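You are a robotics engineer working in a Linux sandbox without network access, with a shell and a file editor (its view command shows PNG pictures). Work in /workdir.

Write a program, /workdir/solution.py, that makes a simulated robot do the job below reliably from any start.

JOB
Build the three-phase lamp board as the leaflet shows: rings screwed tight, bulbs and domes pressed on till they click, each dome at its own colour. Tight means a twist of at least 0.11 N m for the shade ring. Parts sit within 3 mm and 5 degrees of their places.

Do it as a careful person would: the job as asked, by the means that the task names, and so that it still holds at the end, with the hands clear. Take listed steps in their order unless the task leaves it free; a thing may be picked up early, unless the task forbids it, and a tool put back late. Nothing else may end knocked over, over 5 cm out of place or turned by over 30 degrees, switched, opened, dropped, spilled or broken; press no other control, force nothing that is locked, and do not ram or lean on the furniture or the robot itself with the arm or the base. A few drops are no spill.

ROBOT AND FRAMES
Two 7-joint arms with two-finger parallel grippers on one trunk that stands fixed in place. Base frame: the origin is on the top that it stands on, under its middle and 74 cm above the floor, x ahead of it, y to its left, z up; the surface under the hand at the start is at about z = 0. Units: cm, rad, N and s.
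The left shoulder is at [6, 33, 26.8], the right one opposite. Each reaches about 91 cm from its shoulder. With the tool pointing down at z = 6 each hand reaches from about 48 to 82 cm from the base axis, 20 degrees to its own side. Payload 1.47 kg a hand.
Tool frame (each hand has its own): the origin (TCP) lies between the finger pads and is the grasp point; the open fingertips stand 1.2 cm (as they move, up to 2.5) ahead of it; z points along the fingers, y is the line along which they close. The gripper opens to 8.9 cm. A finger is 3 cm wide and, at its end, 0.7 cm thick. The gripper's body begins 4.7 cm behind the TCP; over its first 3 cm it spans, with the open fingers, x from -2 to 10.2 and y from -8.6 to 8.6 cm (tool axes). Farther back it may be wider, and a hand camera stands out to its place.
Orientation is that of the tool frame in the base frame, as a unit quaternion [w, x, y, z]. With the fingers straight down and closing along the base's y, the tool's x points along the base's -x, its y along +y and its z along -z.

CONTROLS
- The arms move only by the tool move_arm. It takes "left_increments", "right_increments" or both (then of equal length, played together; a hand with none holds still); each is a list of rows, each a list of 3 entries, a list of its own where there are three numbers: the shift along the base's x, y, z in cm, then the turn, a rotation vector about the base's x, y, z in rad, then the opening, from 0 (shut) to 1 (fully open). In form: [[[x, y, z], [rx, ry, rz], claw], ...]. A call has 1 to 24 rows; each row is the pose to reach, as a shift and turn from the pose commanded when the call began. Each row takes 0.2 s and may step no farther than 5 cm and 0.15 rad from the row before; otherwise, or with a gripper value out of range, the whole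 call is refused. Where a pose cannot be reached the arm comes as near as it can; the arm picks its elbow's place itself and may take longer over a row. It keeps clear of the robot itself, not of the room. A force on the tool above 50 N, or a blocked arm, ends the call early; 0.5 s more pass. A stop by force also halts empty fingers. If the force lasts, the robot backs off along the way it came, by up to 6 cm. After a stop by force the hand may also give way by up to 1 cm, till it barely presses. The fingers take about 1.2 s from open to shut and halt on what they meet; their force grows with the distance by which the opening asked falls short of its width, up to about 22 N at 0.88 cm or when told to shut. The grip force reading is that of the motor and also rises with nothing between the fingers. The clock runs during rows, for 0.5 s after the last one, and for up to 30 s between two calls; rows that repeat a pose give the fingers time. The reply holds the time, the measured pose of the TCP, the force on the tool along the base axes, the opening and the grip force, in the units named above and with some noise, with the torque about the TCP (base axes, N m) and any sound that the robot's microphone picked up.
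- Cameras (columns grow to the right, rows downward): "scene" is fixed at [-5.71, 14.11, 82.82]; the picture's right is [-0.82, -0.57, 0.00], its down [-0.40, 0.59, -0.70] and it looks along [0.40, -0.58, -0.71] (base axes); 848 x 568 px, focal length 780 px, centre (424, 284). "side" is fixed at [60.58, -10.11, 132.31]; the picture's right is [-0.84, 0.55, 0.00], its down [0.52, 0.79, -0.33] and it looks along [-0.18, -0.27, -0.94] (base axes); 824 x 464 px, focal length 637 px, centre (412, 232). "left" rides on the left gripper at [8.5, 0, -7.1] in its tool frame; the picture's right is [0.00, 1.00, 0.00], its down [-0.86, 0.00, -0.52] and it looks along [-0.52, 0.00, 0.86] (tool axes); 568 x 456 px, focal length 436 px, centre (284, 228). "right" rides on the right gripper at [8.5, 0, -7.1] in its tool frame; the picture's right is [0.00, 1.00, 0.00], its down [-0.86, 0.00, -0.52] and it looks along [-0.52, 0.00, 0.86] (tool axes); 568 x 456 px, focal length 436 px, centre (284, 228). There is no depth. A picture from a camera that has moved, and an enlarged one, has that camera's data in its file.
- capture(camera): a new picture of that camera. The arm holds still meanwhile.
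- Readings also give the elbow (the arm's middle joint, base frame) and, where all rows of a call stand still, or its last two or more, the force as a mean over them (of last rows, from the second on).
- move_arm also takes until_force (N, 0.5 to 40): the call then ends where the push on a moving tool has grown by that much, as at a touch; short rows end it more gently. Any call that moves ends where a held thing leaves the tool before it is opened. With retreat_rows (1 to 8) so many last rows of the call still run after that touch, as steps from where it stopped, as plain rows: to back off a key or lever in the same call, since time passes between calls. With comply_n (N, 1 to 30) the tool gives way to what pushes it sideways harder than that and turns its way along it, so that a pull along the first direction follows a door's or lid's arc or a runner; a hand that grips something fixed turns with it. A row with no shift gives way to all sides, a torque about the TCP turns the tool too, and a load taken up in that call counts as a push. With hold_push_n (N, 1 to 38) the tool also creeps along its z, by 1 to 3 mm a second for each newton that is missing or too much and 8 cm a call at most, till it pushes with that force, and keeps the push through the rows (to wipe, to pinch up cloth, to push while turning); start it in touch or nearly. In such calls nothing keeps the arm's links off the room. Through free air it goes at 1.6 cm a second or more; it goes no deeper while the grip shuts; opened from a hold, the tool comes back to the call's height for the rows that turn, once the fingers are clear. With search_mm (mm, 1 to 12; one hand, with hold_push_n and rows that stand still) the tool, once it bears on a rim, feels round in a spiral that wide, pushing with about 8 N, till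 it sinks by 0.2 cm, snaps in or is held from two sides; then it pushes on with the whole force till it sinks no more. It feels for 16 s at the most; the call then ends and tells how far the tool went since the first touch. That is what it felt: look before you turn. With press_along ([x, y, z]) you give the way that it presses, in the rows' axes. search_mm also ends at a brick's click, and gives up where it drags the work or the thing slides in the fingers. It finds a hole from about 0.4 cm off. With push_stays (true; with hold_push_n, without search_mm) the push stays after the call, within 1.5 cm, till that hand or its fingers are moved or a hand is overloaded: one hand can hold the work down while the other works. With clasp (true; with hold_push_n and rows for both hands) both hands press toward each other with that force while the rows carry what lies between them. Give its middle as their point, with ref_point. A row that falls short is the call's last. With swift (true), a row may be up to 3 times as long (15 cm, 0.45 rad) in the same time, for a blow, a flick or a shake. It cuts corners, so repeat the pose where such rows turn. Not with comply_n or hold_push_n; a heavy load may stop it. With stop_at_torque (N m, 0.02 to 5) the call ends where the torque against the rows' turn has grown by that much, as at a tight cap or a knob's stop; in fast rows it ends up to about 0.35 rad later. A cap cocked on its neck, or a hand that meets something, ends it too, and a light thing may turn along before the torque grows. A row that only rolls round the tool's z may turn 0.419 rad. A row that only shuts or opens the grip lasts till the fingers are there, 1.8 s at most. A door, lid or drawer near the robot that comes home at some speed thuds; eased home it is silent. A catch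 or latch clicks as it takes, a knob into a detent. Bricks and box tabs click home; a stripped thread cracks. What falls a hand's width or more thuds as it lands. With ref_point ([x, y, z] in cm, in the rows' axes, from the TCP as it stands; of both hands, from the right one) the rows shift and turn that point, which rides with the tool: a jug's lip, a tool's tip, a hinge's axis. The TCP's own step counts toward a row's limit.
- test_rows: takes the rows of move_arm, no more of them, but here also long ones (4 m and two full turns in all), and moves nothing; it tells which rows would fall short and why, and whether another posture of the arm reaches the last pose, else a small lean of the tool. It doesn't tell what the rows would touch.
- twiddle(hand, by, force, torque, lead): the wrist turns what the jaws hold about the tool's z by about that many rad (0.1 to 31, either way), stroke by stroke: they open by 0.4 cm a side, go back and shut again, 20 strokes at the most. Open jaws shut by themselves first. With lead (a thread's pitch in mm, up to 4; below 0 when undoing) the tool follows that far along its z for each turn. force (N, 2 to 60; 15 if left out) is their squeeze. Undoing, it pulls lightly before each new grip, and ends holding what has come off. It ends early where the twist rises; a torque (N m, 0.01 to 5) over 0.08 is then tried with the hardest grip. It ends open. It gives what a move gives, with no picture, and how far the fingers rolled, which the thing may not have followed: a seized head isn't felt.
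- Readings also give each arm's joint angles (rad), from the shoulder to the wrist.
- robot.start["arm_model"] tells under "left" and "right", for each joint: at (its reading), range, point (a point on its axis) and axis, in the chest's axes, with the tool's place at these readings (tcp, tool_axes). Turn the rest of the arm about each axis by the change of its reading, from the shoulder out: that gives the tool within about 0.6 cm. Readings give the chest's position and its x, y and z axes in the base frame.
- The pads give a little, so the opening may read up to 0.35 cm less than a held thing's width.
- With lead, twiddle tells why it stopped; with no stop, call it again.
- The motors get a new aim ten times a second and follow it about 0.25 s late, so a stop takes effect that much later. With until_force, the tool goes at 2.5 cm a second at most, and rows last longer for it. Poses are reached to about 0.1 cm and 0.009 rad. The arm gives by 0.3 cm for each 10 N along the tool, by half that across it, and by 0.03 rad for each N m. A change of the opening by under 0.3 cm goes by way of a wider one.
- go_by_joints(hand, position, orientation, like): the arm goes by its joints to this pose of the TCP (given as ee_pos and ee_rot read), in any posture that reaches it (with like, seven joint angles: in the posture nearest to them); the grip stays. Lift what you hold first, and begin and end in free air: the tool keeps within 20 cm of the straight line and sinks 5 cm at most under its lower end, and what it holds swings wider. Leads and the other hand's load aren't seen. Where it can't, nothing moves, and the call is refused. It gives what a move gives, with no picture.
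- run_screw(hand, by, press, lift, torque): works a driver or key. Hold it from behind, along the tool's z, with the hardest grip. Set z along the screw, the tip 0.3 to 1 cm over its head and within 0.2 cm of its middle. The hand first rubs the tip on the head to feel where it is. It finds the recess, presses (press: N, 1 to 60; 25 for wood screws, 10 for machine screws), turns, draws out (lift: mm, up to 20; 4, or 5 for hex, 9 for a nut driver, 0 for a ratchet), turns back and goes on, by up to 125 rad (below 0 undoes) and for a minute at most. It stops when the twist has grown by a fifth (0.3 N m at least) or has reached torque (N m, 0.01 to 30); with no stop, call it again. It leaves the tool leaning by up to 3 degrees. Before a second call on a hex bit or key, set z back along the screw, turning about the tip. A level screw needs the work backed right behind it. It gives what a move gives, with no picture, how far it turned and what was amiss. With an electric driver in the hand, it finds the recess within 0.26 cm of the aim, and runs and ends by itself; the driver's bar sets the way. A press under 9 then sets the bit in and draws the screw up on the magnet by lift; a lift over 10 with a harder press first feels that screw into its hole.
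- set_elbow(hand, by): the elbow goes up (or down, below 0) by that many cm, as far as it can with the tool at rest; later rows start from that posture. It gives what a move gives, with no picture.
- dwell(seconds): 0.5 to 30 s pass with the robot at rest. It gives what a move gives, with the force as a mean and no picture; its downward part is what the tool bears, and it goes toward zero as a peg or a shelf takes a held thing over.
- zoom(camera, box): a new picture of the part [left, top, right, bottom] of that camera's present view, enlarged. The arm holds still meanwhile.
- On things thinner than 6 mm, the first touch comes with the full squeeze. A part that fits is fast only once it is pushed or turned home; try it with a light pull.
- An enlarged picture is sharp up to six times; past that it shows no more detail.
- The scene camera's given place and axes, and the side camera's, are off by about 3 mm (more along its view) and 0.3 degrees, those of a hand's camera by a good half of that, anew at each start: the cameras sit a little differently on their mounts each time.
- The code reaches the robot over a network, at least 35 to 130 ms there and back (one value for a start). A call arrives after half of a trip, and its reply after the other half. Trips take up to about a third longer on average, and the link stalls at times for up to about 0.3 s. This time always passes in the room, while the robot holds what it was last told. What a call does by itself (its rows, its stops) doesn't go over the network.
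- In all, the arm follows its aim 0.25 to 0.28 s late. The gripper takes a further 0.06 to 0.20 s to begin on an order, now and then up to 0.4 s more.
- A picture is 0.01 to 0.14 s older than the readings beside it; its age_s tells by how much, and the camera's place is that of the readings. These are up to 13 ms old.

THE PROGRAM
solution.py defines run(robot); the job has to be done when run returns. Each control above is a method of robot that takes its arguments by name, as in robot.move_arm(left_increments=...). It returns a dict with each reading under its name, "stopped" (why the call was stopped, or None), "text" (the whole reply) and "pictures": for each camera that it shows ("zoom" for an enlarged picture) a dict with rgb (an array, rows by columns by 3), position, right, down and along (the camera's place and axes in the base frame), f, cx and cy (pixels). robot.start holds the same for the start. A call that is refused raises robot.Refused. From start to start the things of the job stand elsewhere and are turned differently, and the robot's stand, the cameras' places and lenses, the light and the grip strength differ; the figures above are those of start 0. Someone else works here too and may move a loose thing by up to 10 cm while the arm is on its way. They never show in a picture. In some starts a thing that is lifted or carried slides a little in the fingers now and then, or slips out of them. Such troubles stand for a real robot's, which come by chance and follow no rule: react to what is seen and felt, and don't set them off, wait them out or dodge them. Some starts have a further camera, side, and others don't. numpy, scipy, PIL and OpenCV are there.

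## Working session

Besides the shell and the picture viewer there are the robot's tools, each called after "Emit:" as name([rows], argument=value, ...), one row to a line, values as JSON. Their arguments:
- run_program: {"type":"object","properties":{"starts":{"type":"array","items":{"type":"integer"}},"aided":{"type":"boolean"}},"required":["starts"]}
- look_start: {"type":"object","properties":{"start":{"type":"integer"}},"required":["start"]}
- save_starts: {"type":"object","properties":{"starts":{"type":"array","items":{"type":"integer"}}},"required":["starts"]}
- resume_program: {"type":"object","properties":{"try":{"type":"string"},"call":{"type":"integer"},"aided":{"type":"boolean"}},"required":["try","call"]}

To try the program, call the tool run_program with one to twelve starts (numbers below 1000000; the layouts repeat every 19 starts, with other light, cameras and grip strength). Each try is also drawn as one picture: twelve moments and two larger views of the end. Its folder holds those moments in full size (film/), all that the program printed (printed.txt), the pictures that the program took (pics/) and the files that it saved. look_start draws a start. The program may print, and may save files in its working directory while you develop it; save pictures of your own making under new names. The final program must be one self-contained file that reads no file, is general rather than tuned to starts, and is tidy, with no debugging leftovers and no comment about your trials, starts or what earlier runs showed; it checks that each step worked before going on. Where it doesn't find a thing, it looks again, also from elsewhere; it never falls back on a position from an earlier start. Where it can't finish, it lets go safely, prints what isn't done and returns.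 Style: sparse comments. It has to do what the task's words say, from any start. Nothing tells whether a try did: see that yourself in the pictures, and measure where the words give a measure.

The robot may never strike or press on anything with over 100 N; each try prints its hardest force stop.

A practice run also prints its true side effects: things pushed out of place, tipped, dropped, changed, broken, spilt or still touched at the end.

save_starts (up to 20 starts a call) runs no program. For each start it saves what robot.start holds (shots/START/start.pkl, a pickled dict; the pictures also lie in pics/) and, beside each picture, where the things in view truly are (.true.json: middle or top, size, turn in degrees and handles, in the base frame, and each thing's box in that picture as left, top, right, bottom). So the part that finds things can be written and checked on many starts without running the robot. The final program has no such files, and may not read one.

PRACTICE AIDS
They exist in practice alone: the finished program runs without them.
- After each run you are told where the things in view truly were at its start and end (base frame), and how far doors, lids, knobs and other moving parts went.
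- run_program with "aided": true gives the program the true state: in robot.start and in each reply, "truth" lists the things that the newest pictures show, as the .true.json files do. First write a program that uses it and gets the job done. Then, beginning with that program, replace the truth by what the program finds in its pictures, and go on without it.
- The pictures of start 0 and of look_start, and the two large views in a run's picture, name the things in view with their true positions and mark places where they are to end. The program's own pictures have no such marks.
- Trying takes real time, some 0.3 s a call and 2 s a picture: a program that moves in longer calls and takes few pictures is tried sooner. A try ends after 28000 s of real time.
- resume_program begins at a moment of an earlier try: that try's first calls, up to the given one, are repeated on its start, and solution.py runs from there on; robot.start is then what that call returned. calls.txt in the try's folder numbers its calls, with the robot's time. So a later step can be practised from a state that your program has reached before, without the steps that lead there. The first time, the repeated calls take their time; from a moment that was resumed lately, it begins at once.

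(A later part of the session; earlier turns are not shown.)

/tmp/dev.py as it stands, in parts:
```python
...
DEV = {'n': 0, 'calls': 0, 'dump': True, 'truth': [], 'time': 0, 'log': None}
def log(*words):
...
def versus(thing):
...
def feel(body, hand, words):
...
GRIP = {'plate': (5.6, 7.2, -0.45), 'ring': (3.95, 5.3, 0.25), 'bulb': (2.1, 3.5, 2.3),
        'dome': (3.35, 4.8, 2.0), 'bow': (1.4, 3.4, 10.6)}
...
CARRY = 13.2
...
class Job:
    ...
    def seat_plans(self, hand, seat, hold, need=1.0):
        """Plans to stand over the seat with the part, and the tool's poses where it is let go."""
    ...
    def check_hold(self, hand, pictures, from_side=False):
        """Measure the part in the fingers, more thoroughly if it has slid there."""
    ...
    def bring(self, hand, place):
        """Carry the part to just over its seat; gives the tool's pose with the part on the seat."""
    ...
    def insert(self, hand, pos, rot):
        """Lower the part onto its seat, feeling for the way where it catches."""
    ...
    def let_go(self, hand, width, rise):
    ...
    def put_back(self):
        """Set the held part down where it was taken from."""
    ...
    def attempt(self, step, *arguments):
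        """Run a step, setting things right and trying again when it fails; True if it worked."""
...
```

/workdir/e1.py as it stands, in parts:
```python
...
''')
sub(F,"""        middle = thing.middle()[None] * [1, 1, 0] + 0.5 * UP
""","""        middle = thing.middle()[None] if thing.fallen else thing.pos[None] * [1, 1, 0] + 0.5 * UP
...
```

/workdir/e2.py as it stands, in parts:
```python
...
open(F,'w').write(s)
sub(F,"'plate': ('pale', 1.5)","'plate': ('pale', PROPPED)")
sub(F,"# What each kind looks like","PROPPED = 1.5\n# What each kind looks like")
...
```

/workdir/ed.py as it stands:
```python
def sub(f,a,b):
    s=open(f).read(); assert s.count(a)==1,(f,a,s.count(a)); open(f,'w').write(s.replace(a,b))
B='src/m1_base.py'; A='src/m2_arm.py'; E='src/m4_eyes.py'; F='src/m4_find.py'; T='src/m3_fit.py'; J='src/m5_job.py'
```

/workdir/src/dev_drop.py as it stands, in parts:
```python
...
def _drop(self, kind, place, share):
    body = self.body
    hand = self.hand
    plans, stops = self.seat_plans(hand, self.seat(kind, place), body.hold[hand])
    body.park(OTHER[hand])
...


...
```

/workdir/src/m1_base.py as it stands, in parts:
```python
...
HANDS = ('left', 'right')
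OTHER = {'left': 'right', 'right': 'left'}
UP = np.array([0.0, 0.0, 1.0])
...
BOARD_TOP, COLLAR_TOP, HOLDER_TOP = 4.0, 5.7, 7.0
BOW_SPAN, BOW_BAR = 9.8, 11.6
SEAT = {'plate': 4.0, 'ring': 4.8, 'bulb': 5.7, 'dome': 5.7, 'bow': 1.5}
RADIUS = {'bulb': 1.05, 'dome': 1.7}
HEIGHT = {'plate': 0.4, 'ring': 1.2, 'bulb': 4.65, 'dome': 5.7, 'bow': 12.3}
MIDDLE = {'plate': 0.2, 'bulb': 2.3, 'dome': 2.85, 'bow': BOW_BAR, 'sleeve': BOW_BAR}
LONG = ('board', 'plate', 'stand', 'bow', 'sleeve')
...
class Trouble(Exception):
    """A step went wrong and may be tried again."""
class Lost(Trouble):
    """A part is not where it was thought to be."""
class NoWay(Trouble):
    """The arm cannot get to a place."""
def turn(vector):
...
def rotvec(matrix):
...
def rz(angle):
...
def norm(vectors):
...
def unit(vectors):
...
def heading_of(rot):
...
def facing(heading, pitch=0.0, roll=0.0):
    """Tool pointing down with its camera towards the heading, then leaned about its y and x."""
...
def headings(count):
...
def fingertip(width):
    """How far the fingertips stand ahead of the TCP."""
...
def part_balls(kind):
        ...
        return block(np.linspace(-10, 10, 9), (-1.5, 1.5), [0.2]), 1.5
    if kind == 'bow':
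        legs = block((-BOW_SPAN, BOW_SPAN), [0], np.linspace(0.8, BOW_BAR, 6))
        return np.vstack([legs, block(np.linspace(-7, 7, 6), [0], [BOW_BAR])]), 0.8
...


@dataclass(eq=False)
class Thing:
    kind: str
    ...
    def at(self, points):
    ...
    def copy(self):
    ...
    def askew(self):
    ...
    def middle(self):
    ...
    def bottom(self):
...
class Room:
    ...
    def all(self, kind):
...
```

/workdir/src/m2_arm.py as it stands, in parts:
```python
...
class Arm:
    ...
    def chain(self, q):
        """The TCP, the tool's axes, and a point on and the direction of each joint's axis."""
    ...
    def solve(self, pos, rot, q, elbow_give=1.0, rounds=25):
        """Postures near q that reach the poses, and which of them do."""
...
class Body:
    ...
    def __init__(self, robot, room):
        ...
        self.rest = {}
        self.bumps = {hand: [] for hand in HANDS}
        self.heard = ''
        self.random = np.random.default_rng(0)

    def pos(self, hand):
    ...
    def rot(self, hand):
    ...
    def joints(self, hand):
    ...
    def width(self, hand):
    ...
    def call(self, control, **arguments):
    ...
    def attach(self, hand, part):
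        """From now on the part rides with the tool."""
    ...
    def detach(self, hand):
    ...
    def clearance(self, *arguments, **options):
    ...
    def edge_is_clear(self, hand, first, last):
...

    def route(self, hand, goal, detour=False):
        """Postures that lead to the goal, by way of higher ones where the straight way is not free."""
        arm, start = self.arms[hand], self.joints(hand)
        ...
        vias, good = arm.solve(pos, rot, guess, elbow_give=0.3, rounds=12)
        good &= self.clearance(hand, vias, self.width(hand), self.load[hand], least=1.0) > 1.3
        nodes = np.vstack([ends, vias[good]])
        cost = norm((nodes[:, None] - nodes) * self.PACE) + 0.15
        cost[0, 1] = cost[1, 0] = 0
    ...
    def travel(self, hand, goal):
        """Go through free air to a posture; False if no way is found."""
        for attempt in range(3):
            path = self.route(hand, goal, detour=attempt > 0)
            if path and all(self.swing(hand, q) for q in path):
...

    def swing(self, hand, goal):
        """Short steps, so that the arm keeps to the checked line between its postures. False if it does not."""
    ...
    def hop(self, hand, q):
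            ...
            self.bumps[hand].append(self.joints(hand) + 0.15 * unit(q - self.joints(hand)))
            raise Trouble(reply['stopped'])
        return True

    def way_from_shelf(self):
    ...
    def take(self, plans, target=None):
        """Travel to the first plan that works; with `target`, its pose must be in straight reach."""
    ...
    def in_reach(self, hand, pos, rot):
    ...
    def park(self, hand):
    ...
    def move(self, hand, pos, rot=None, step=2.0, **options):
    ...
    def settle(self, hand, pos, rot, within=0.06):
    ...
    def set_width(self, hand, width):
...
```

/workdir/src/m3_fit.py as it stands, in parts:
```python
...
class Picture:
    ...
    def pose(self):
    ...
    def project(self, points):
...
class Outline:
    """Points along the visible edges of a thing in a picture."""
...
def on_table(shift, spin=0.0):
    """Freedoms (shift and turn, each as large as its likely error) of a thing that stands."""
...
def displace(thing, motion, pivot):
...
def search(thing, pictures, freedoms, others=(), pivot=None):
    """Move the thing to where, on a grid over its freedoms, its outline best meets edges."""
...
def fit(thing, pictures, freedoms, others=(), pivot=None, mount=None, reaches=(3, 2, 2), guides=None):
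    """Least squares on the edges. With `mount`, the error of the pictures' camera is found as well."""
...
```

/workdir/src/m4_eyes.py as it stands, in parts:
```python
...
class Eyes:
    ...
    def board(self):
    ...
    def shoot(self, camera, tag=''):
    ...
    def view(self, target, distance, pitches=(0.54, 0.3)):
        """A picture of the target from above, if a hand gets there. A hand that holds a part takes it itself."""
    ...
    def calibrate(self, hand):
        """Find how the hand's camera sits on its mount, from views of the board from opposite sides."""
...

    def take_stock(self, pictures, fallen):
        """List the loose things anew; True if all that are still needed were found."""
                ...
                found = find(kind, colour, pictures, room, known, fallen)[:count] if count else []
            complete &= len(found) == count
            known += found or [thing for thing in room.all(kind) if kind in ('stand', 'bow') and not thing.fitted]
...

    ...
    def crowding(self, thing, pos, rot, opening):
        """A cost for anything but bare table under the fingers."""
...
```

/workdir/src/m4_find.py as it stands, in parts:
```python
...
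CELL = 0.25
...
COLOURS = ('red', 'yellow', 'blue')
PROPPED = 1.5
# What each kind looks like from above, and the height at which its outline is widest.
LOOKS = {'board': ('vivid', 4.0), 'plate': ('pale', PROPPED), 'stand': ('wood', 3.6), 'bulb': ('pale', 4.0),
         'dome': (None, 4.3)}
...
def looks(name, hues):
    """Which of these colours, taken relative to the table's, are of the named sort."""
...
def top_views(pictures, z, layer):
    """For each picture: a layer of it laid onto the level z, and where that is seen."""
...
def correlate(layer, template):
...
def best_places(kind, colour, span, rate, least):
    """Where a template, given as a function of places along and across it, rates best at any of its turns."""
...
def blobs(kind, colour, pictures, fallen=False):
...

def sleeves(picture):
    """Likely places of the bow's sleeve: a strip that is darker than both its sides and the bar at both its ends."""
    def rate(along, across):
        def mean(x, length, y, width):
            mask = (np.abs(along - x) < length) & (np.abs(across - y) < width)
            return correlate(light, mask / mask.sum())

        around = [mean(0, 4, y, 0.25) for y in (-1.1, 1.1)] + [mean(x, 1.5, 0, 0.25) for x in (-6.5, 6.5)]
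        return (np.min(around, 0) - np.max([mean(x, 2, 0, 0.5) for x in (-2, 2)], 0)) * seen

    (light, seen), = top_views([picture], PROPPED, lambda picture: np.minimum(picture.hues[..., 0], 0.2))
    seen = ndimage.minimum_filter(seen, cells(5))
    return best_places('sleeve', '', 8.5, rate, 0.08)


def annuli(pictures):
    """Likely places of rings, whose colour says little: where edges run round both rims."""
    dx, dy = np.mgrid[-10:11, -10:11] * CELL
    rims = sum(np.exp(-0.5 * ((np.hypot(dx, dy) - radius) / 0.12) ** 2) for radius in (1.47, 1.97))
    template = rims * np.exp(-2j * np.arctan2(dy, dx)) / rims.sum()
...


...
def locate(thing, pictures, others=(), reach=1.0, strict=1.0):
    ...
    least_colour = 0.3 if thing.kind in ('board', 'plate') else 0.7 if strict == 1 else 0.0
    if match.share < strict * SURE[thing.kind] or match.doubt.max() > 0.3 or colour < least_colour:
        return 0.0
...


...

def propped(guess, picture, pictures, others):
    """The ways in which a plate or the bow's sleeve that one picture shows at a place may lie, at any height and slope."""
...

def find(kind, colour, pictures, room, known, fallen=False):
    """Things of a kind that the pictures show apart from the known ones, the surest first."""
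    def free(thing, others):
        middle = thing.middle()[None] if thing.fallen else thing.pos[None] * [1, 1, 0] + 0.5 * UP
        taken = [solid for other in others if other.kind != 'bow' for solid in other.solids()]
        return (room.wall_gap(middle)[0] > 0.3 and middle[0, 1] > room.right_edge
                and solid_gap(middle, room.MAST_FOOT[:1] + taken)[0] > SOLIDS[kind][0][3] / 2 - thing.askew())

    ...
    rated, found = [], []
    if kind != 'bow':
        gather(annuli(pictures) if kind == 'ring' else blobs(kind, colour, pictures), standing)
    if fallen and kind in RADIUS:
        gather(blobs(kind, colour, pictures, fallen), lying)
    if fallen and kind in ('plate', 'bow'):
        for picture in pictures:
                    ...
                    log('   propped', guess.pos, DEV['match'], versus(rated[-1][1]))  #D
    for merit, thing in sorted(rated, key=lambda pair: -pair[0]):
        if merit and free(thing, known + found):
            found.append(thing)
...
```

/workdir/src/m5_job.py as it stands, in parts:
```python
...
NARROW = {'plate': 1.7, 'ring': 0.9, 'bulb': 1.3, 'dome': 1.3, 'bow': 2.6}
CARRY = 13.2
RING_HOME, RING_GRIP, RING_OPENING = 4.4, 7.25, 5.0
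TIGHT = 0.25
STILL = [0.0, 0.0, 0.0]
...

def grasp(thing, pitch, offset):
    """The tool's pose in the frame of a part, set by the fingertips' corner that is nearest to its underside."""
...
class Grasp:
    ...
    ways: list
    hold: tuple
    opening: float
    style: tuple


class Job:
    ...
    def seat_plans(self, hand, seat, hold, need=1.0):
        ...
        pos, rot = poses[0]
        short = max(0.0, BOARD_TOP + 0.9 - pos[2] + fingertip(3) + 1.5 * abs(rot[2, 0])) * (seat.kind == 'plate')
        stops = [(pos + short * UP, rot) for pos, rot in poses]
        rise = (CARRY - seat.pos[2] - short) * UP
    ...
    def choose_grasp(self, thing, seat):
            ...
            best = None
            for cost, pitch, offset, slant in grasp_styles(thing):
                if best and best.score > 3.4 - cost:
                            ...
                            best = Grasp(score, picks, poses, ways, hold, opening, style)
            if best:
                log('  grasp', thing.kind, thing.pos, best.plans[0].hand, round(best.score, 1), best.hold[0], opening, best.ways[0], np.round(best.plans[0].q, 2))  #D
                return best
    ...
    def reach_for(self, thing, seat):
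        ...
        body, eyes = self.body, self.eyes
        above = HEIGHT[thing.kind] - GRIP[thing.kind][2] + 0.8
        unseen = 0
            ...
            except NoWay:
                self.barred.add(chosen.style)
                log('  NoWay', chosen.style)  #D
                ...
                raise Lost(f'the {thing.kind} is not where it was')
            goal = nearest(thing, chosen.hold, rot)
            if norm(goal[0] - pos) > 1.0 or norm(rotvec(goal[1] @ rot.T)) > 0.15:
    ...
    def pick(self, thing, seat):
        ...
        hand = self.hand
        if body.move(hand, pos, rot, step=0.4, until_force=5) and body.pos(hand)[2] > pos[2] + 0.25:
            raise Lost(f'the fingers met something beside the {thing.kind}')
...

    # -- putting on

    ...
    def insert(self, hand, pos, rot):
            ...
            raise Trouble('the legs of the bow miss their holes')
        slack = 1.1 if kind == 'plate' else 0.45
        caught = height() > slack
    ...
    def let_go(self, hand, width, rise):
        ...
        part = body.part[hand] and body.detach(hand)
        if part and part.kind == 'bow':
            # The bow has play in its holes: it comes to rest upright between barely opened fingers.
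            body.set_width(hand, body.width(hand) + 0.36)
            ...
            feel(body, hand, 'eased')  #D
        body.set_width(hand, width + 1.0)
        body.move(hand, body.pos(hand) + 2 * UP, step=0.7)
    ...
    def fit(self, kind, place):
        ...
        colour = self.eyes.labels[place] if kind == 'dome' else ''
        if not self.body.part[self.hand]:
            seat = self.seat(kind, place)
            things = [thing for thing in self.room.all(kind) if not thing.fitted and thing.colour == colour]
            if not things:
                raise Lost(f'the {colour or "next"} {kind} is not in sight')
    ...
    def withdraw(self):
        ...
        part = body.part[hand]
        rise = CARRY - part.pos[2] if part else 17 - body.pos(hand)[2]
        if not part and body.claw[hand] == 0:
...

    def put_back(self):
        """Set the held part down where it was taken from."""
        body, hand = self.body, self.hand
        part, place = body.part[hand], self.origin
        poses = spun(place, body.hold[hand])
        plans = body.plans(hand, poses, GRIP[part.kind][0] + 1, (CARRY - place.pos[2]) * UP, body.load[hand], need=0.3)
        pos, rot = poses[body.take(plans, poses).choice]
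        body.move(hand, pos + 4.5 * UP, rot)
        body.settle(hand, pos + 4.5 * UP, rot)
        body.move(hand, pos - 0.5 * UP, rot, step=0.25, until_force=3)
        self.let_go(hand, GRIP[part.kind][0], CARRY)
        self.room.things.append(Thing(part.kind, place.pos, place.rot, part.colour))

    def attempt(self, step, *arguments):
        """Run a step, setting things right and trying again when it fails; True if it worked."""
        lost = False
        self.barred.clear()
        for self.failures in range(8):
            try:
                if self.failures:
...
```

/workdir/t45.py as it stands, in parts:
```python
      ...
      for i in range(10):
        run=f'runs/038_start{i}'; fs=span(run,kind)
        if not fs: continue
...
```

```bash
cd /workdir && cat > e3.py <<'E'
from ed import *
s=open(F).read(); a=s.index("def sleeves("); b=s.index("def annuli(")
s=s[:a]+'''def sleeves(picture):
    """Likely places of the bow's sleeve: a dark strip between two edges, with a thinner bar at both its ends."""
    def rate(along, across):
        def mean(layer, x, length, y):
            line = (np.abs(along - x) < length) * np.exp(-0.5 * ((across - y) / 0.15) ** 2)
            return correlate(layer, line / line.sum())

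        slope = np.tensordot([across[1, 0] - across[0, 0], across[0, 1] - across[0, 0]], slopes, 1) / CELL
        sides = np.minimum(mean(slope, 0, 4.2, 0.7), mean(-slope, 0, 4.2, -0.7))
        ends = np.minimum(*[mean(np.abs(slope), x, 1.8, 0) for x in (-6.7, 6.7)])
        return sides + 0.5 * ends + 0.5 * mean(black, 0, 4.2, 0)

    (hues, seen), = top_views([picture], PROPPED, lambda picture: picture.hues)
    slopes, black = np.array(np.gradient(hues[..., 0])), looks('black', hues) - 1.0
    slopes *= seen / (np.hypot(*slopes) + 0.04)
    return best_places('sleeve', '', 8.5, rate, 0.2)


'''+s[b:]
a=s.index("def propped("); b=s.index("def find(")
s=s[:a]+'''def sight_line(thing, eye):
    """The freedoms of a long thing that one eye hardly tells: its distance and its slope."""
    ray = unit(thing.middle() - eye)
    return np.array([np.r_[5 * ray, 0, 0, 0], np.r_[0, 0, 0, 0.45 * unit(np.cross(ray, thing.rot[:, 0]))]])


def glimpses(kind, pictures):
    """Places where one of the pictures seems to show the plate or the bow's sleeve, each with its camera's place."""
    rated = []
    for picture in pictures:
        eye = picture.pose()[0]
        for guess in sleeves(picture)[:6] if kind == 'bow' else blobs(kind, '', [picture])[:2]:
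            thing = Thing(guess.kind, guess.pos + (PROPPED - MIDDLE[kind]) * UP, guess.rot, fallen=True)
            search(thing, [picture], np.vstack([on_table(0.8, 0.05), sight_line(thing, eye)[0]]))
            match = fit(thing, [picture], 3 * ANY_WAY, reaches=(4, 3, 2))
            rated.append((match.share * min(1, match.visible + 0.5), thing, eye))
    return [(thing, eye) for merit, thing, eye in sorted(rated, key=lambda entry: -entry[0]) if merit > 0.6]


def propped(kind, glimpse, eye, pictures, others):
    """How the plate or the bow lies, at any height, slope and roll, that was glimpsed from the eye."""
    unsure = sight_line(glimpse, eye)
    search(glimpse, pictures, unsure)
    fit(glimpse, pictures, 3 * ANY_WAY, reaches=(8, 6, 4, 3))
    roll, rated = np.r_[0, 0, 0, glimpse.rot[:, 0]], []
    for angle in headings(18) if kind == 'bow' else [0]:
        thing = Thing(kind, glimpse.pos, glimpse.rot, fallen=True)
        displace(thing, angle * roll, thing.middle())
        search(thing, pictures, np.array([roll * (0.2 if kind == 'bow' else 0.5)]), others)
        match = fit(thing, pictures, 2 * ANY_WAY, others, reaches=(6, 4, 3))
        rated.append((match.share * min(1, match.visible + 0.3) * (thing.bottom() > -0.8), thing))
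    thing = max(rated, key=lambda pair: pair[0])[1]
    for z in FLOORS[kind]:
        if thing.rot[2, 2] > 0.9985 and abs(thing.pos[2] - z) < 0.35:
            return Thing(kind, thing.pos * [1, 1, 0] + z * UP, rz(heading_of(thing.rot)))
    return thing


'''+s[b:]
a=s.index("    if kind != 'bow':\n        gather"); b=s.index("    for merit, thing in sorted(rated, key=lambda pair: -pair[0]):\n        if merit and free")
s=s[:a]+'''    gather(annuli(pictures) if kind == 'ring' else blobs(kind, colour, pictures), standing)
    if fallen and kind in RADIUS:
        gather(blobs(kind, colour, pictures, fallen), lying)
'''+s[b:]
open(F,'w').write(s)
sub(F," - thing.askew())",")")
sub(F,"middle = thing.middle()[None] if thing.fallen else thing.pos[None] * [1, 1, 0] + 0.5 * UP","middle = thing.middle()[None] * [1, 1, 0] + 0.5 * UP")
sub(F,"'plate': ('pale', PROPPED)","'plate': ('pale', 1.5)")
sub(F,"PROPPED = 1.5","PROPPED = 3.0")
sub(F,"""            thing = Thing(guess.kind, guess.pos + (PROPPED - MIDDLE[kind]) * UP, guess.rot, fallen=True)
""","""            z = PROPPED if kind == 'bow' else LOOKS[kind][1]
            thing = Thing(guess.kind, guess.pos + (z - MIDDLE[kind]) * UP, guess.rot, fallen=True)
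""")
s=open(E).read(); a=s.index("            if kind == 'bow':\n                found = [Thing"); b=s.index("            complete &= len(found)")
s=s[:a]+'''            if not count:
                continue
            found = self.find_bow(pictures, known) if kind == 'bow' else find(kind, colour, pictures, room, known, fallen)
            if fallen and (kind == 'plate' or kind == 'bow' and not found):
                found = self.find_propped(kind, pictures, known) or found
            found = found[:count]
'''+s[b:]
s=s.replace('''    def take_stock(self''','''    def find_bow(self, pictures, known):
        """The bow, if it stands in the holes of its stand or of the board."""
        for thing in known[::-1]:
            if z := {'stand': FLOORS['bow'][0], 'board': SEAT['bow']}.get(thing.kind):
                bow = Thing('bow', thing.pos + z * UP, thing.rot)
                if locate(bow, pictures, known) or locate(bow, self.view(bow.at([0, 0, 8]), 34, (0.3, 0.0)), known):
                    return [bow]
        return []

    def find_propped(self, kind, pictures, known):
        """The plate or the bow however it has fallen, from closer pictures of the likely places."""
        tried = []
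        for glimpse, eye in glimpses(kind, pictures):
            place = glimpse.middle()
            if len(tried) < 4 and all(norm((place - other)[:2]) > 3 for other in tried):
                tried.append(place)
                target = np.r_[place[:2], PROPPED]
                close = [picture for pitch in (0.54, 0.1, 0.95) for picture in self.view(target, 36, [pitch])]
                thing = propped(kind, glimpse, eye, close + pictures, known)
                seen = locate(thing, close, known)
                log('  propped', place, len(close), DEV['match'], versus(thing))  #D
                if seen:
                    return [thing]
        return []

    def take_stock(self''')
open(E,'w').write(s)
E
python3 e3.py; cat > t46.py <<'E'
from t45 import *
kind=sys.argv[1]; ims=[]
def draw(p,t):
    im=np.ascontiguousarray(np.clip(p.rgb[:,:,::-1]*1.2,0,255).astype(np.uint8)); o=Outline(p,t,[],5)
    for u in p.project(t.at(o.local)): cv2.circle(im,tuple(np.round(u).astype(int)),0,(0,255,0),1)
    x,y=np.clip(p.project(t.at([0,0,HEIGHT[t.kind]/2]))-[160,150],0,[568-320,456-300]).astype(int); return im[y:y+300,x:x+320]
for i in [int(a) for a in sys.argv[2:] if a.isdigit()]:
    run=f'runs/038_start{i}'; fs=span(run,kind)
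    if not fs: continue
    j=prep(run,sorted(glob.glob(run+'/d*.pkl')).index(fs[0])); ps=[replay(j,f) for f in fs]; t=truth_of(fs,kind); DEV['truth']=[t] if t else []
    known=[x for x in j.room.things if x.kind in('board','stand')]
    for n in (4,len(ps)):
        t0=time.time(); g=glimpses(kind,ps[:n]); t1=time.time()-t0; out=[]
        for k,(x,eye) in enumerate(g[:4]):
            th=propped(kind,x,eye,ps,known); m=locate(th,ps,known); out.append(f'{k}: {DEV["match"]} '+(versus(th).split('] ',1)[1] if m else ''))
            if m: break
        print(i,n,round(t1),round(time.time()-t0),len(g),*out)
        if g and m: break
E
(python3 t46.py bow 1 2 3 4 > /tmp/p.txt 2>&1;  python3 t46.py plate 2 3 4 7 >> /tmp/p.txt 2>&1 ) & python3 t46.py bow 5 6 7 8 9 2>&1 | cut -c1-250; wait; cut -c1-250 /tmp/p.txt
```

```text
5 4 21 24 1 0: [0.78 0.83 1.   0.21] yaw 14.5 tilt 91.6 | err [0.11 0.   0.32] yaw 14.0 tilt 90 BIGERR
6 4 20 23 4 0: [0.81 0.84 1.   0.08] yaw 48.6 tilt 89.9 | err [-0.09 -0.13  0.19] yaw 49.0 tilt 90
7 4 17 20 4 0: [0.69 0.49 1.   0.19] yaw 8.1 tilt 166.9 | err [-15.71  23.26  79.21] yaw -113.0 tilt 88 BIGERR
8 4 21 30 3 0: [0.48 0.52 0.   0.1 ]  1: [0.47 0.76 0.19 0.32]  2: [0.37 0.78 0.32 0.25] 
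8 12 48 50 10 0: [0.72 0.82 1.   0.13] yaw 38.1 tilt 79.3 | err [-0.11  0.15  0.69] yaw 37.0 tilt 72 BIGERR
9 4 12 14 6 0: [0.85 0.83 1.   0.09] yaw 120.5 tilt 91.3 | err [ 0.   -0.11  0.15] yaw -59.0 tilt 90
1 4 23 25 4 0: [0.82 0.79 1.   0.1 ] yaw 42.3 tilt 117.8 | err [-0.2  -0.07  0.37] yaw 43.0 tilt 116 BIGERR
2 4 21 26 5 0: [0.84 0.82 1.   0.1 ] yaw 168.7 tilt 67.2 | err [0.04 0.03 0.03] yaw -11.0 tilt 67
3 4 22 26 1 0: [0.75 0.84 1.   0.14] yaw 89.3 tilt 127.5 | err [-0.4   0.04  0.83] yaw -91.0 tilt 121 BIGERR
4 4 21 24 4 0: [0.79 0.82 1.   0.1 ] yaw 115.4 tilt 72.3 | err [-0.03  0.05  0.01] yaw -64.0 tilt 74
2 4 7 8 3 0: [0.93 1.   1.   0.15] yaw 125.4 tilt 16.1 | err [-0.07  0.03  0.12] yaw -55.0 tilt 15
3 4 6 7 6 0: [0.98 1.   1.   0.13] yaw 88.8 tilt 17.1 | err [ 0.06 -0.03  0.3 ] yaw -91.0 tilt 165 BIGERR
4 4 6 7 7 0: [0.95 1.   1.   0.02] yaw 81.5 tilt 0.0 | err [-0.01  0.05  0.  ] yaw -98.0 tilt 0
7 4 6 7 7 0: [0.99 1.   1.   0.16] yaw 88.5 tilt 4.4 | err [0.07 0.03 0.24] yaw -92.0 tilt 0
```

```bash
cd /workdir && cat > e4.py <<'E'
from ed import *
s=open(J).read(); a=s.index("def grasp(thing, pitch, offset):"); b=s.index("@dataclass(eq=False)\nclass Grasp")
s=s[:a]+'''@dataclass(frozen=True, order=True)
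class Style:
    """A way to grasp: the tool's lean along the part, its shift, the slant of the way up, its lean across."""
    cost: float
    pitch: float = 0.0
    offset: float = 0.0
    slant: float = 0.0
    lean: float = 0.0


def grasp_styles(thing):
    """The plainest first."""
    kind = thing.kind
    if thing.askew():
        offsets = (-0.5, 0.5, -6, 6) if kind == 'plate' else (-APART / 2, APART / 2)
        leans = (0, 0.3, -0.3) if kind == 'bow' and thing.middle()[2] > 1.6 else (0,)
        return sorted(Style(2 * abs(pitch) + 0.1 * abs(offset) + 2 * abs(lean), pitch, offset, 0, lean)
                      for pitch in (0, 0.2, -0.2) for offset in offsets for lean in leans)
    if thing.fallen:
        return [Style(0, -0.55, 0, 0.5), Style(0.1, 1.0), Style(0.2, 1.2), Style(0.4, -0.75, 0, 0.3), Style(0.6, 1.4)]
    offsets = (0, 6, -6) if kind == 'plate' else (0,)
    pitches = (0, 0.25) if kind == 'bow' else (0, 0.25, 0.5, 0.75)
    styles = [Style(2 * pitch + 0.1 * abs(offset) + 4 * slant, pitch, offset, slant)
              for pitch in pitches for offset in offsets for slant in ((0, 0.35) if pitch > 0.3 else (0,))]
    if kind not in LONG:
        styles += [Style(1.2, 0, 0.8), Style(1.2, 0, -0.8), Style(1.1, -0.2), Style(1.6, -0.2, 0.6)]
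    return sorted(styles)


def hold_across(kind, offset, roll, depth, pitch=0.0):
    """The tool's pose in the frame of a long part, rolled about it, with the camera towards its nearer end."""
    rot = turn([roll, 0, 0]) @ facing(np.pi * (offset < 0), pitch)
    return [offset, 0, MIDDLE[kind]] + (depth - fingertip(GRIP[kind][0])) * rot[:, 2], rot


def roll_of(hold):
    return np.arctan2(hold[1][1, 2], -hold[1][2, 2])


def grasp(thing, style):
    """The tool's pose in the frame of a part, set by the fingertips' corner that is nearest to its underside."""
    (width, _, height), pitch = GRIP[thing.kind], style.pitch
    if thing.askew():
        roll = np.arctan2(-thing.rot[2, 1], thing.rot[2, 2]) + style.lean
        depth = 0.4 if thing.kind == 'bow' else 0.05 + 2.7 * abs(np.sin(roll))
        return hold_across(thing.kind, style.offset, roll, depth - 0.7 * abs(pitch), pitch)
    if thing.kind in LONG:
        height = max(height - 0.5 * pitch, 0.1 - thing.pos[2])
    rot, side = facing(0, pitch), np.copysign(1, pitch)
    if thing.fallen:
        corner = np.array([side * (width / 2 - 0.3 - 3 * np.cos(pitch)), 0, 1.5])
    else:
        corner = np.array([style.offset - side * min(1.5, 0.25 / np.tan(abs(pitch) + 1e-6)), 0, height])
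    return corner + 1.5 * side * rot[:, 0] - fingertip(width) * rot[:, 2], rot


def posed(place, hold):
    return place.at(hold[0]), place.rot @ hold[1]


def spun(place, hold):
    """The tool's poses for a part at `place` that is held as `hold`, over the part's symmetries."""
    count = 1 if place.askew() else 2 if place.fallen or place.kind in LONG else 24
    return [posed(place, (rz(angle) @ hold[0], rz(angle) @ hold[1])) for angle in headings(count)]


def nearest(place, hold, rot):
    """Of those poses, the one that is turned least from `rot`."""
    if place.fallen or place.kind in LONG:
        return min(spun(place, hold), key=lambda pose: norm(rotvec(pose[1] @ rot.T)))
    between = place.rot.T @ rot @ hold[1].T
    spin = rz(np.arctan2(between[1, 0] - between[0, 1], between[0, 0] + between[1, 1]))
    return posed(place, (spin @ hold[0], spin @ hold[1]))


'''+s[b:]
open(J,'w').write(s)
sub(J,"CARRY = 13.2\n","CARRY = 13.2\nAPART = 4.6\n")
sub(J,"""    hold: tuple
    opening: float
    style: tuple
""","""    opening: float
    style: Style
    need: float
""")
sub(J,"""        short = max(0.0, BOARD_TOP + 0.9 - pos[2] + fingertip(3) + 1.5 * abs(rot[2, 0])) * (seat.kind == 'plate')
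""","""        tips = pos[2] - fingertip(3) - np.abs(rot[2, :2]) @ [1.5, 3.5]
        short = max(0.0, BOARD_TOP + 0.9 - tips) * (seat.kind == 'plate')
""")
s=open(J).read(); a=s.index("            for cost, pitch, offset, slant in grasp_styles(thing):"); b=s.index("            if best:\n")
s=s[:a]+'''            for style in grasp_styles(thing):
                if best and best.score > 3.4 - style.cost:
                    break
                hold = grasp(thing, style)
                poses = spun(thing, hold)
                ways = [UP - style.slant * unit(rot[:, 2] * [1, 1, 0]) for _, rot in poses]
                rises = (CARRY - thing.bottom()) * np.array(ways)
                costs = [self.eyes.crowding(thing, pos, rot, opening) for pos, rot in poses]
                for hand in HANDS:
                    if (hand, style, need) in self.barred:
                        continue
                    picks = self.body.plans(hand, poses, opening, rises, skip=[thing], costs=costs, need=need)
                    passed_on = thing.kind == 'bow' and thing.fallen
                    puts = picks if passed_on or not picks else self.seat_plans(hand, seat, hold, need)[0]
                    if puts:
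                        score = min(picks[0].score, puts[0].score) - style.cost
                        score -= 0.5 * (hand not in self.eyes.calibrated)
                        if best is None or score > best.score:
                            best = Grasp(score, picks, poses, ways, opening, style, need)
'''+s[b:]
s=s.replace("best.hold[0], opening,","best.style, opening,").replace("self.barred.add(chosen.style)","self.barred.add((hand, chosen.style, chosen.need))").replace("nearest(thing, chosen.hold, rot)","nearest(thing, grasp(thing, chosen.style), rot)")
s=s.replace("above = HEIGHT[thing.kind] - GRIP[thing.kind][2] + 0.8","above = 3.0 if thing.askew() else HEIGHT[thing.kind] - GRIP[thing.kind][2] + 0.8")
a=s.index("        if body.move(hand, pos, rot, step=0.4, until_force=5) and"); b=s.index("    # -- putting on")
s=s[:a]+'''        width, spare = GRIP[thing.kind][0], 0.6 * thing.askew()
        if body.move(hand, pos - spare * UP, rot, step=0.4, until_force=5):
            if body.pos(hand)[2] > pos[2] + 0.25:
                raise Lost(f'the fingers met something beside the {thing.kind}')
            if spare:
                body.move(hand, body.pos(hand) + (fingertip(width) - fingertip(body.width(hand)) + 0.05) * UP)
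        body.set_width(hand, 0)
        feel(body, hand, f'grip {body.pos(hand) - pos}')  #D
        if abs(body.width(hand) - width) > 0.3 + spare / 2:
            raise Lost(f'the fingers did not close on the {thing.kind}')
        pos, rot = body.pos(hand), body.rot(hand)
        square_up(thing, pos, rot[:, 1])
        self.origin = thing.copy()
        self.room.things.remove(thing)
        thing.fallen = False
        body.attach(hand, thing)
        body.move(hand, pos + 1.5 * UP, rot, step=0.5)
        body.move(hand, pos + (CARRY - self.origin.bottom()) * way, rot)

    def meet(self, hold):
        """Hold the bow out in free air, and bring the other hand to just before the place where it is to take it."""
        body, giver, taker = self.body, self.hand, OTHER[self.hand]
        rots = [rz(yaw) @ turn([roll, 0, 0]) for yaw in headings(8) for roll in headings(12)]
        places = [Thing('bow', (x, 0, z) - BOW_BAR * rot[:, 2], rot) for x, z in ((32, 32), (42, 36)) for rot in rots]
        gives, takes = ([posed(place, each) for place in places] for each in (body.hold[giver], hold))
        backs = [[-9 * rot[:, 2] for _, rot in poses] for poses in (gives, takes)]
        scores = {plan.choice: plan.score for plan in body.plans(taker, takes, body.width(taker), backs[1])[::-1]}
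        plans = body.plans(giver, gives, body.width(giver), backs[0], body.load[giver])
        plans = [plan for plan in plans if plan.choice in scores]
        plans.sort(key=lambda plan: -plan.score - scores[plan.choice])
        body.move(giver, *gives[body.take(plans, gives).choice])
        pos, rot = posed(body.part[giver], hold)
        for plan in body.plans(taker, [(pos - 9 * rot[:, 2], rot)], body.width(taker), other=body.joints(giver))[:3]:
            if body.travel(taker, plan.q) and body.in_reach(taker, pos, rot):
                return pos, rot
        raise NoWay('the hands do not get to each other')

    def hand_over(self, seat):
        """Pass the bow on: to be held from above if the other hand can then seat it, else to be passed back."""
        body, giver, taker = self.body, self.hand, OTHER[self.hand]
        (width, opening, _), (pos, rot), roll = GRIP['bow'], body.hold[giver], roll_of(body.hold[giver])
        along = pos[0] + 2 * rot[0, 2]
        offset = along - np.copysign(APART, along)
        hold = hold_across('bow', offset, 0.0, 1.0)
        if abs(roll) > 1.0 and self.seat_plans(taker, seat, hold)[0]:
            self.eyes.calibrate(taker)
        else:
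            hold = hold_across('bow', offset, -np.copysign(np.pi / 2, roll), 1.0)
        body.set_width(taker, opening + 0.6)
        pos, rot = self.meet(hold)
        log('  hand over', giver, round(roll, 2), round(offset, 1), round(roll_of(hold), 2), pos, rot[:, 2])  #D
        try:
            body.move(taker, pos - 2.5 * rot[:, 2], rot)
            body.settle(taker, pos - 2.5 * rot[:, 2], rot, 0.12)
            if not body.move(taker, pos, rot, step=0.4, until_force=5):
                body.set_width(taker, 0)
            feel(body, taker, f'taken {body.pos(taker) - pos}')  #D
            if abs(body.width(taker) - width) > 0.3:
                raise Trouble('the other hand does not get hold of the bow')
            body.attach(taker, body.detach(giver))
            self.hand = taker
        finally:
            free = OTHER[self.hand]
            body.set_width(free, opening)
            body.move(free, body.pos(free) - 9 * body.rot(free)[:, 2], step=1.0)

'''+s[b:]
open(J,'w').write(s)
sub(J,'''@dataclass(eq=False)
class Grasp''','''def square_up(thing, pos, across):
    """Fingers that shut round `pos` bring a part to their middle and turn it square to them."""
    if thing.askew():
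        middle, along = thing.middle(), thing.rot[:, 0]
        displace(thing, np.r_[across * ((pos - middle) @ across), np.cross(across, along) * (across @ along)], middle)
    else:
        axis = unit(thing.rot[:, 2] - across * (across @ thing.rot[:, 2]))
        thing.pos = thing.pos + across * ((pos - thing.pos) @ across)
        thing.rot = np.column_stack([np.cross(axis, across), -across, axis])


@dataclass(eq=False)
class Grasp''')
sub(J,"slack = 1.1 if kind == 'plate' else 0.45","slack = 1.1 + 4 * abs(rot[2, 1]) if kind == 'plate' else 0.45")
sub(J,"""        if not self.body.part[self.hand]:
            seat = self.seat(kind, place)
""","""        seat = self.seat(kind, place)
        if not self.body.part[self.hand]:
""")
sub(J,"""        hand = self.hand
        self.insert(hand, *self.bring(hand, place))""","""        while kind == 'bow' and abs(roll_of(self.body.hold[self.hand])) > 0.3:
            self.hand_over(seat)
        hand = self.hand
        self.insert(hand, *self.bring(hand, place))""")
sub(J,"rise = CARRY - part.pos[2] if part","rise = CARRY - part.bottom() if part")
s=open(J).read(); a=s.index("    def put_back(self):"); b=s.index("    def attempt(self")
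s=s[:a]+'''    def put_back(self):
        """Set the held part down where it was taken from; as it was there, if the hand can turn it so."""
        body, hand = self.body, self.hand
        part, place, load = body.part[hand], self.origin, body.load[hand]
        poses = spun(place, body.hold[hand])
        below = max(fingertip(body.width(hand)) + 0.5, (load[:, 2] + load[:, 3]).max())
        over = np.r_[place.middle()[:2], place.bottom() + below]
        others = [(over + height * UP, facing(heading)) for height in (0, 3) for heading in headings(8)]
        poses, costs = poses + others, [0] * len(poses) + [5] * 8 + [9] * 8
        rise = (CARRY - place.bottom()) * UP
        plans = body.plans(hand, poses, GRIP[part.kind][0] + 1, rise, load, costs=costs, need=0.3)
        pos, rot = poses[body.take(plans, poses).choice]
        if not body.move(hand, pos + 4.5 * UP, rot, step=1.0, until_force=5):
            body.settle(hand, pos + 4.5 * UP, rot)
            body.move(hand, pos - 0.5 * UP, rot, step=0.25, until_force=3)
        self.let_go(hand, GRIP[part.kind][0], CARRY)
        self.room.things.append(Thing(part.kind, place.pos, place.rot, part.colour, place.fallen))

'''+s[b:]
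a=s.index("        if part and part.kind == 'bow':\n            # The bow has play"); b=s.index("        body.set_width(hand, width + 1.0)")
s=s[:a]+s[b:]
open(J,'w').write(s)
sub(A,"        self.bumps = {hand: [] for hand in HANDS}\n","        self.bumps, self.trail = ({hand: [] for hand in HANDS} for _ in range(2))\n")
sub(A,"""        good &= self.clearance(hand, vias, self.width(hand), self.load[hand], least=1.0) > 1.3
        nodes = np.vstack([ends, vias[good]])
""","""        vias = np.vstack([vias[good], *self.trail[hand][-40:] * detour])
        nodes = np.vstack([ends, vias[self.clearance(hand, vias, self.width(hand), self.load[hand], least=1.0) > 1.3]])
""")
sub(A,"""            raise Trouble(reply['stopped'])
        return True""","""            raise Trouble(reply['stopped'])
        self.trail[hand].append(self.joints(hand))
        return True""")
sub(A,"by way of higher ones where the straight way is not free.","by way of higher or earlier ones where the straight way is not free.")
sub(F,"if match.share < strict * SURE[thing.kind] or","if match.share < strict * SURE[thing.kind] or")
E
python3 e4.py && cat > t44.py <<'E'
from t25 import *
run='runs/036_start5'; j=prep(run); b=j.body; hand='right'
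print(b.rest[hand], b.clearance(hand,b.rest[hand][None],b.width(hand),least=1.0))
q=np.linspace(b.joints(hand),b.rest[hand],9); print(b.clearance(hand,q,b.width(hand),least=1.0))
print([b.route(hand,b.rest[hand],True) is not None for _ in range(3)])
b.trail[hand]=[pickle.load(open(f,'rb'))['hands'][hand][3] for f in sorted(glob.glob(run+'/d*.pkl'))[-20:]]
print([b.route(hand,b.rest[hand],True) for _ in range(2)])
E
python3 t44.py
```

```text
[-1.41 -0.73  0.37  1.36  0.39  2.44 -0.04] [2.8]
[  3.7    3.52  -1.22  -6.4   -9.97 -10.69  -7.32  -5.85   2.8 ]
[False, False, False]
[None, None]
```

```bash
cd /workdir && cat > e5.py <<'E'
from ed import *
s=open(A).read(); a=s.index("    def route(self"); b=s.index("        cost = norm((nodes[:, None] - nodes)")
s=s[:a]+'''    def vias(self, hand, start, goal, count):
        """Postures round and above the way between two others."""
        arm = self.arms[hand]
        first, last = arm.chain(np.array([start, goal]))[0]
        share = self.random.choice([0.0, 1.0, 0.3, 0.5, 0.7], count)[:, None]
        guess = start + share * (goal - start)
        guess[:, 2] += self.random.normal(0, 0.3, count)
        spread = self.random.choice([0.0, 0.4, 1.0], count)[:, None]
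        pos = first + share * (last - first) + spread * self.random.normal(0, 12, (count, 3)) * [1, 1, 0]
        rot = arm.chain(guess)[1]
        away = UP + self.random.random((count, 1)) * (-rot[:, :, 2] - UP)
        pos += away * self.random.uniform(2, 10 + 15 * spread)
        vias, good = arm.solve(pos, rot, guess, elbow_give=0.3, rounds=12)
        return vias[good]

    def route(self, hand, goal, effort=0):
        """Postures that lead to the goal: straight, by way of higher ones or, at the last, of earlier ones."""
        start = self.joints(hand)
        if not effort and self.edge_is_clear(hand, start, goal):
            return [goal]
        vias = self.vias(hand, start, goal, (160, 480, 480, 20)[effort])
        if effort == 3:
            vias = np.vstack([vias, *self.trail[hand][-30:]])
        free = self.clearance(hand, vias, self.width(hand), self.load[hand], least=1.0) > 1.3
        nodes = np.vstack([start, goal, vias[free]])
'''+s[b:]
open(A,'w').write(s)
sub(A,"""        for attempt in range(3):
            path = self.route(hand, goal, detour=attempt > 0)""","""        for effort in range(4):
            path = self.route(hand, goal, effort)""")
E
python3 e5.py; sed -i 's/b.route(hand,b.rest\[hand\],True) is not None/b.route(hand,b.rest[hand],1) is not None/; s/b.route(hand,b.rest\[hand\],True)/b.route(hand,b.rest[hand],3)/' t44.py; python3 t44.py | tail -2 | cut -c1-400
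cat > src/dev_drop.py <<'E'


_random, _left = None, {}
_bring = Job.bring


def _dropping_bring(self, hand, place):
    body, kind = self.body, self.body.part[hand].kind
    if not _left.get(kind):
        return _bring(self, hand, place)
    _left[kind] -= 1
    share = _random.uniform(0.0, 0.95)
    plans, stops = self.seat_plans(hand, self.seat(kind, place), body.hold[hand])
    body.park(OTHER[hand])
    if self.origin.fallen:
        body.take(plans)
        self.check_hold(hand, [self.eyes.shoot(hand, 'over_' + kind)])
        log('RECOVERED', kind)
        body.move(hand, body.pos(hand) + [-6 * share, 4 * _random.normal(), 0], rz(0.5 * _random.normal()) @ body.rot(hand))
    else:
        path = np.array([body.joints(hand)] + body.route(hand, plans[0].q))
        at = share * (len(path) - 1)
        for q in path[1:int(at) + 1]:
            body.swing(hand, q)
        body.swing(hand, path[int(at)] + (at % 1) * (path[int(at) + 1] - path[int(at)]))
    body.move(hand, body.pos(hand), turn(0.06 * unit(np.r_[_random.normal(size=2), 0])) @ body.rot(hand))
    body.set_width(hand, body.width(hand) + 1.0)
    body.call('dwell', seconds=1.0)
    body.set_width(hand, 0)
    log('DROPPED', kind, round(share, 2))
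    raise Trouble('test drop')


def _build(self):
    global _random
    if self.attempt(self.eyes.explore):
        _random = np.random.default_rng(int(self.board.pos[0] * 1e4))
        _left.update(plate=1, bow=1)
        for kind in ('plate', 'bow'):
            print(kind, self.attempt(self.fit, kind, 0.0))
    self.attempt(self.leave)


Job.build, Job.bring = _build, _dropping_bring
E
python3 build.py dev drop
```

```text
[False, False, False]
[[array([ 0.96,  1.13, -1.44,  1.55,  0.65,  2.57,  2.59]), array([ 1.01, -0.11,  0.04,  2.04, -0.55,  1.  ,  1.31]), array([-0.05, -0.81,  0.5 ,  2.54, -0.07,  0.99,  0.93]), array([-1.41, -0.73,  0.37,  1.36,  0.39,  2.44, -0.04])], [array([ 1.42,  1.  , -1.74,  1.98,  0.66,  2.41,  2.75]), array([ 0.89,  0.12,  0.05,  1.68,  0.43,  1.68, -2.23]), array([-0.05, -0.81,  0.5 ,  2.54, -0.07,  0.99,
2281 lines
```

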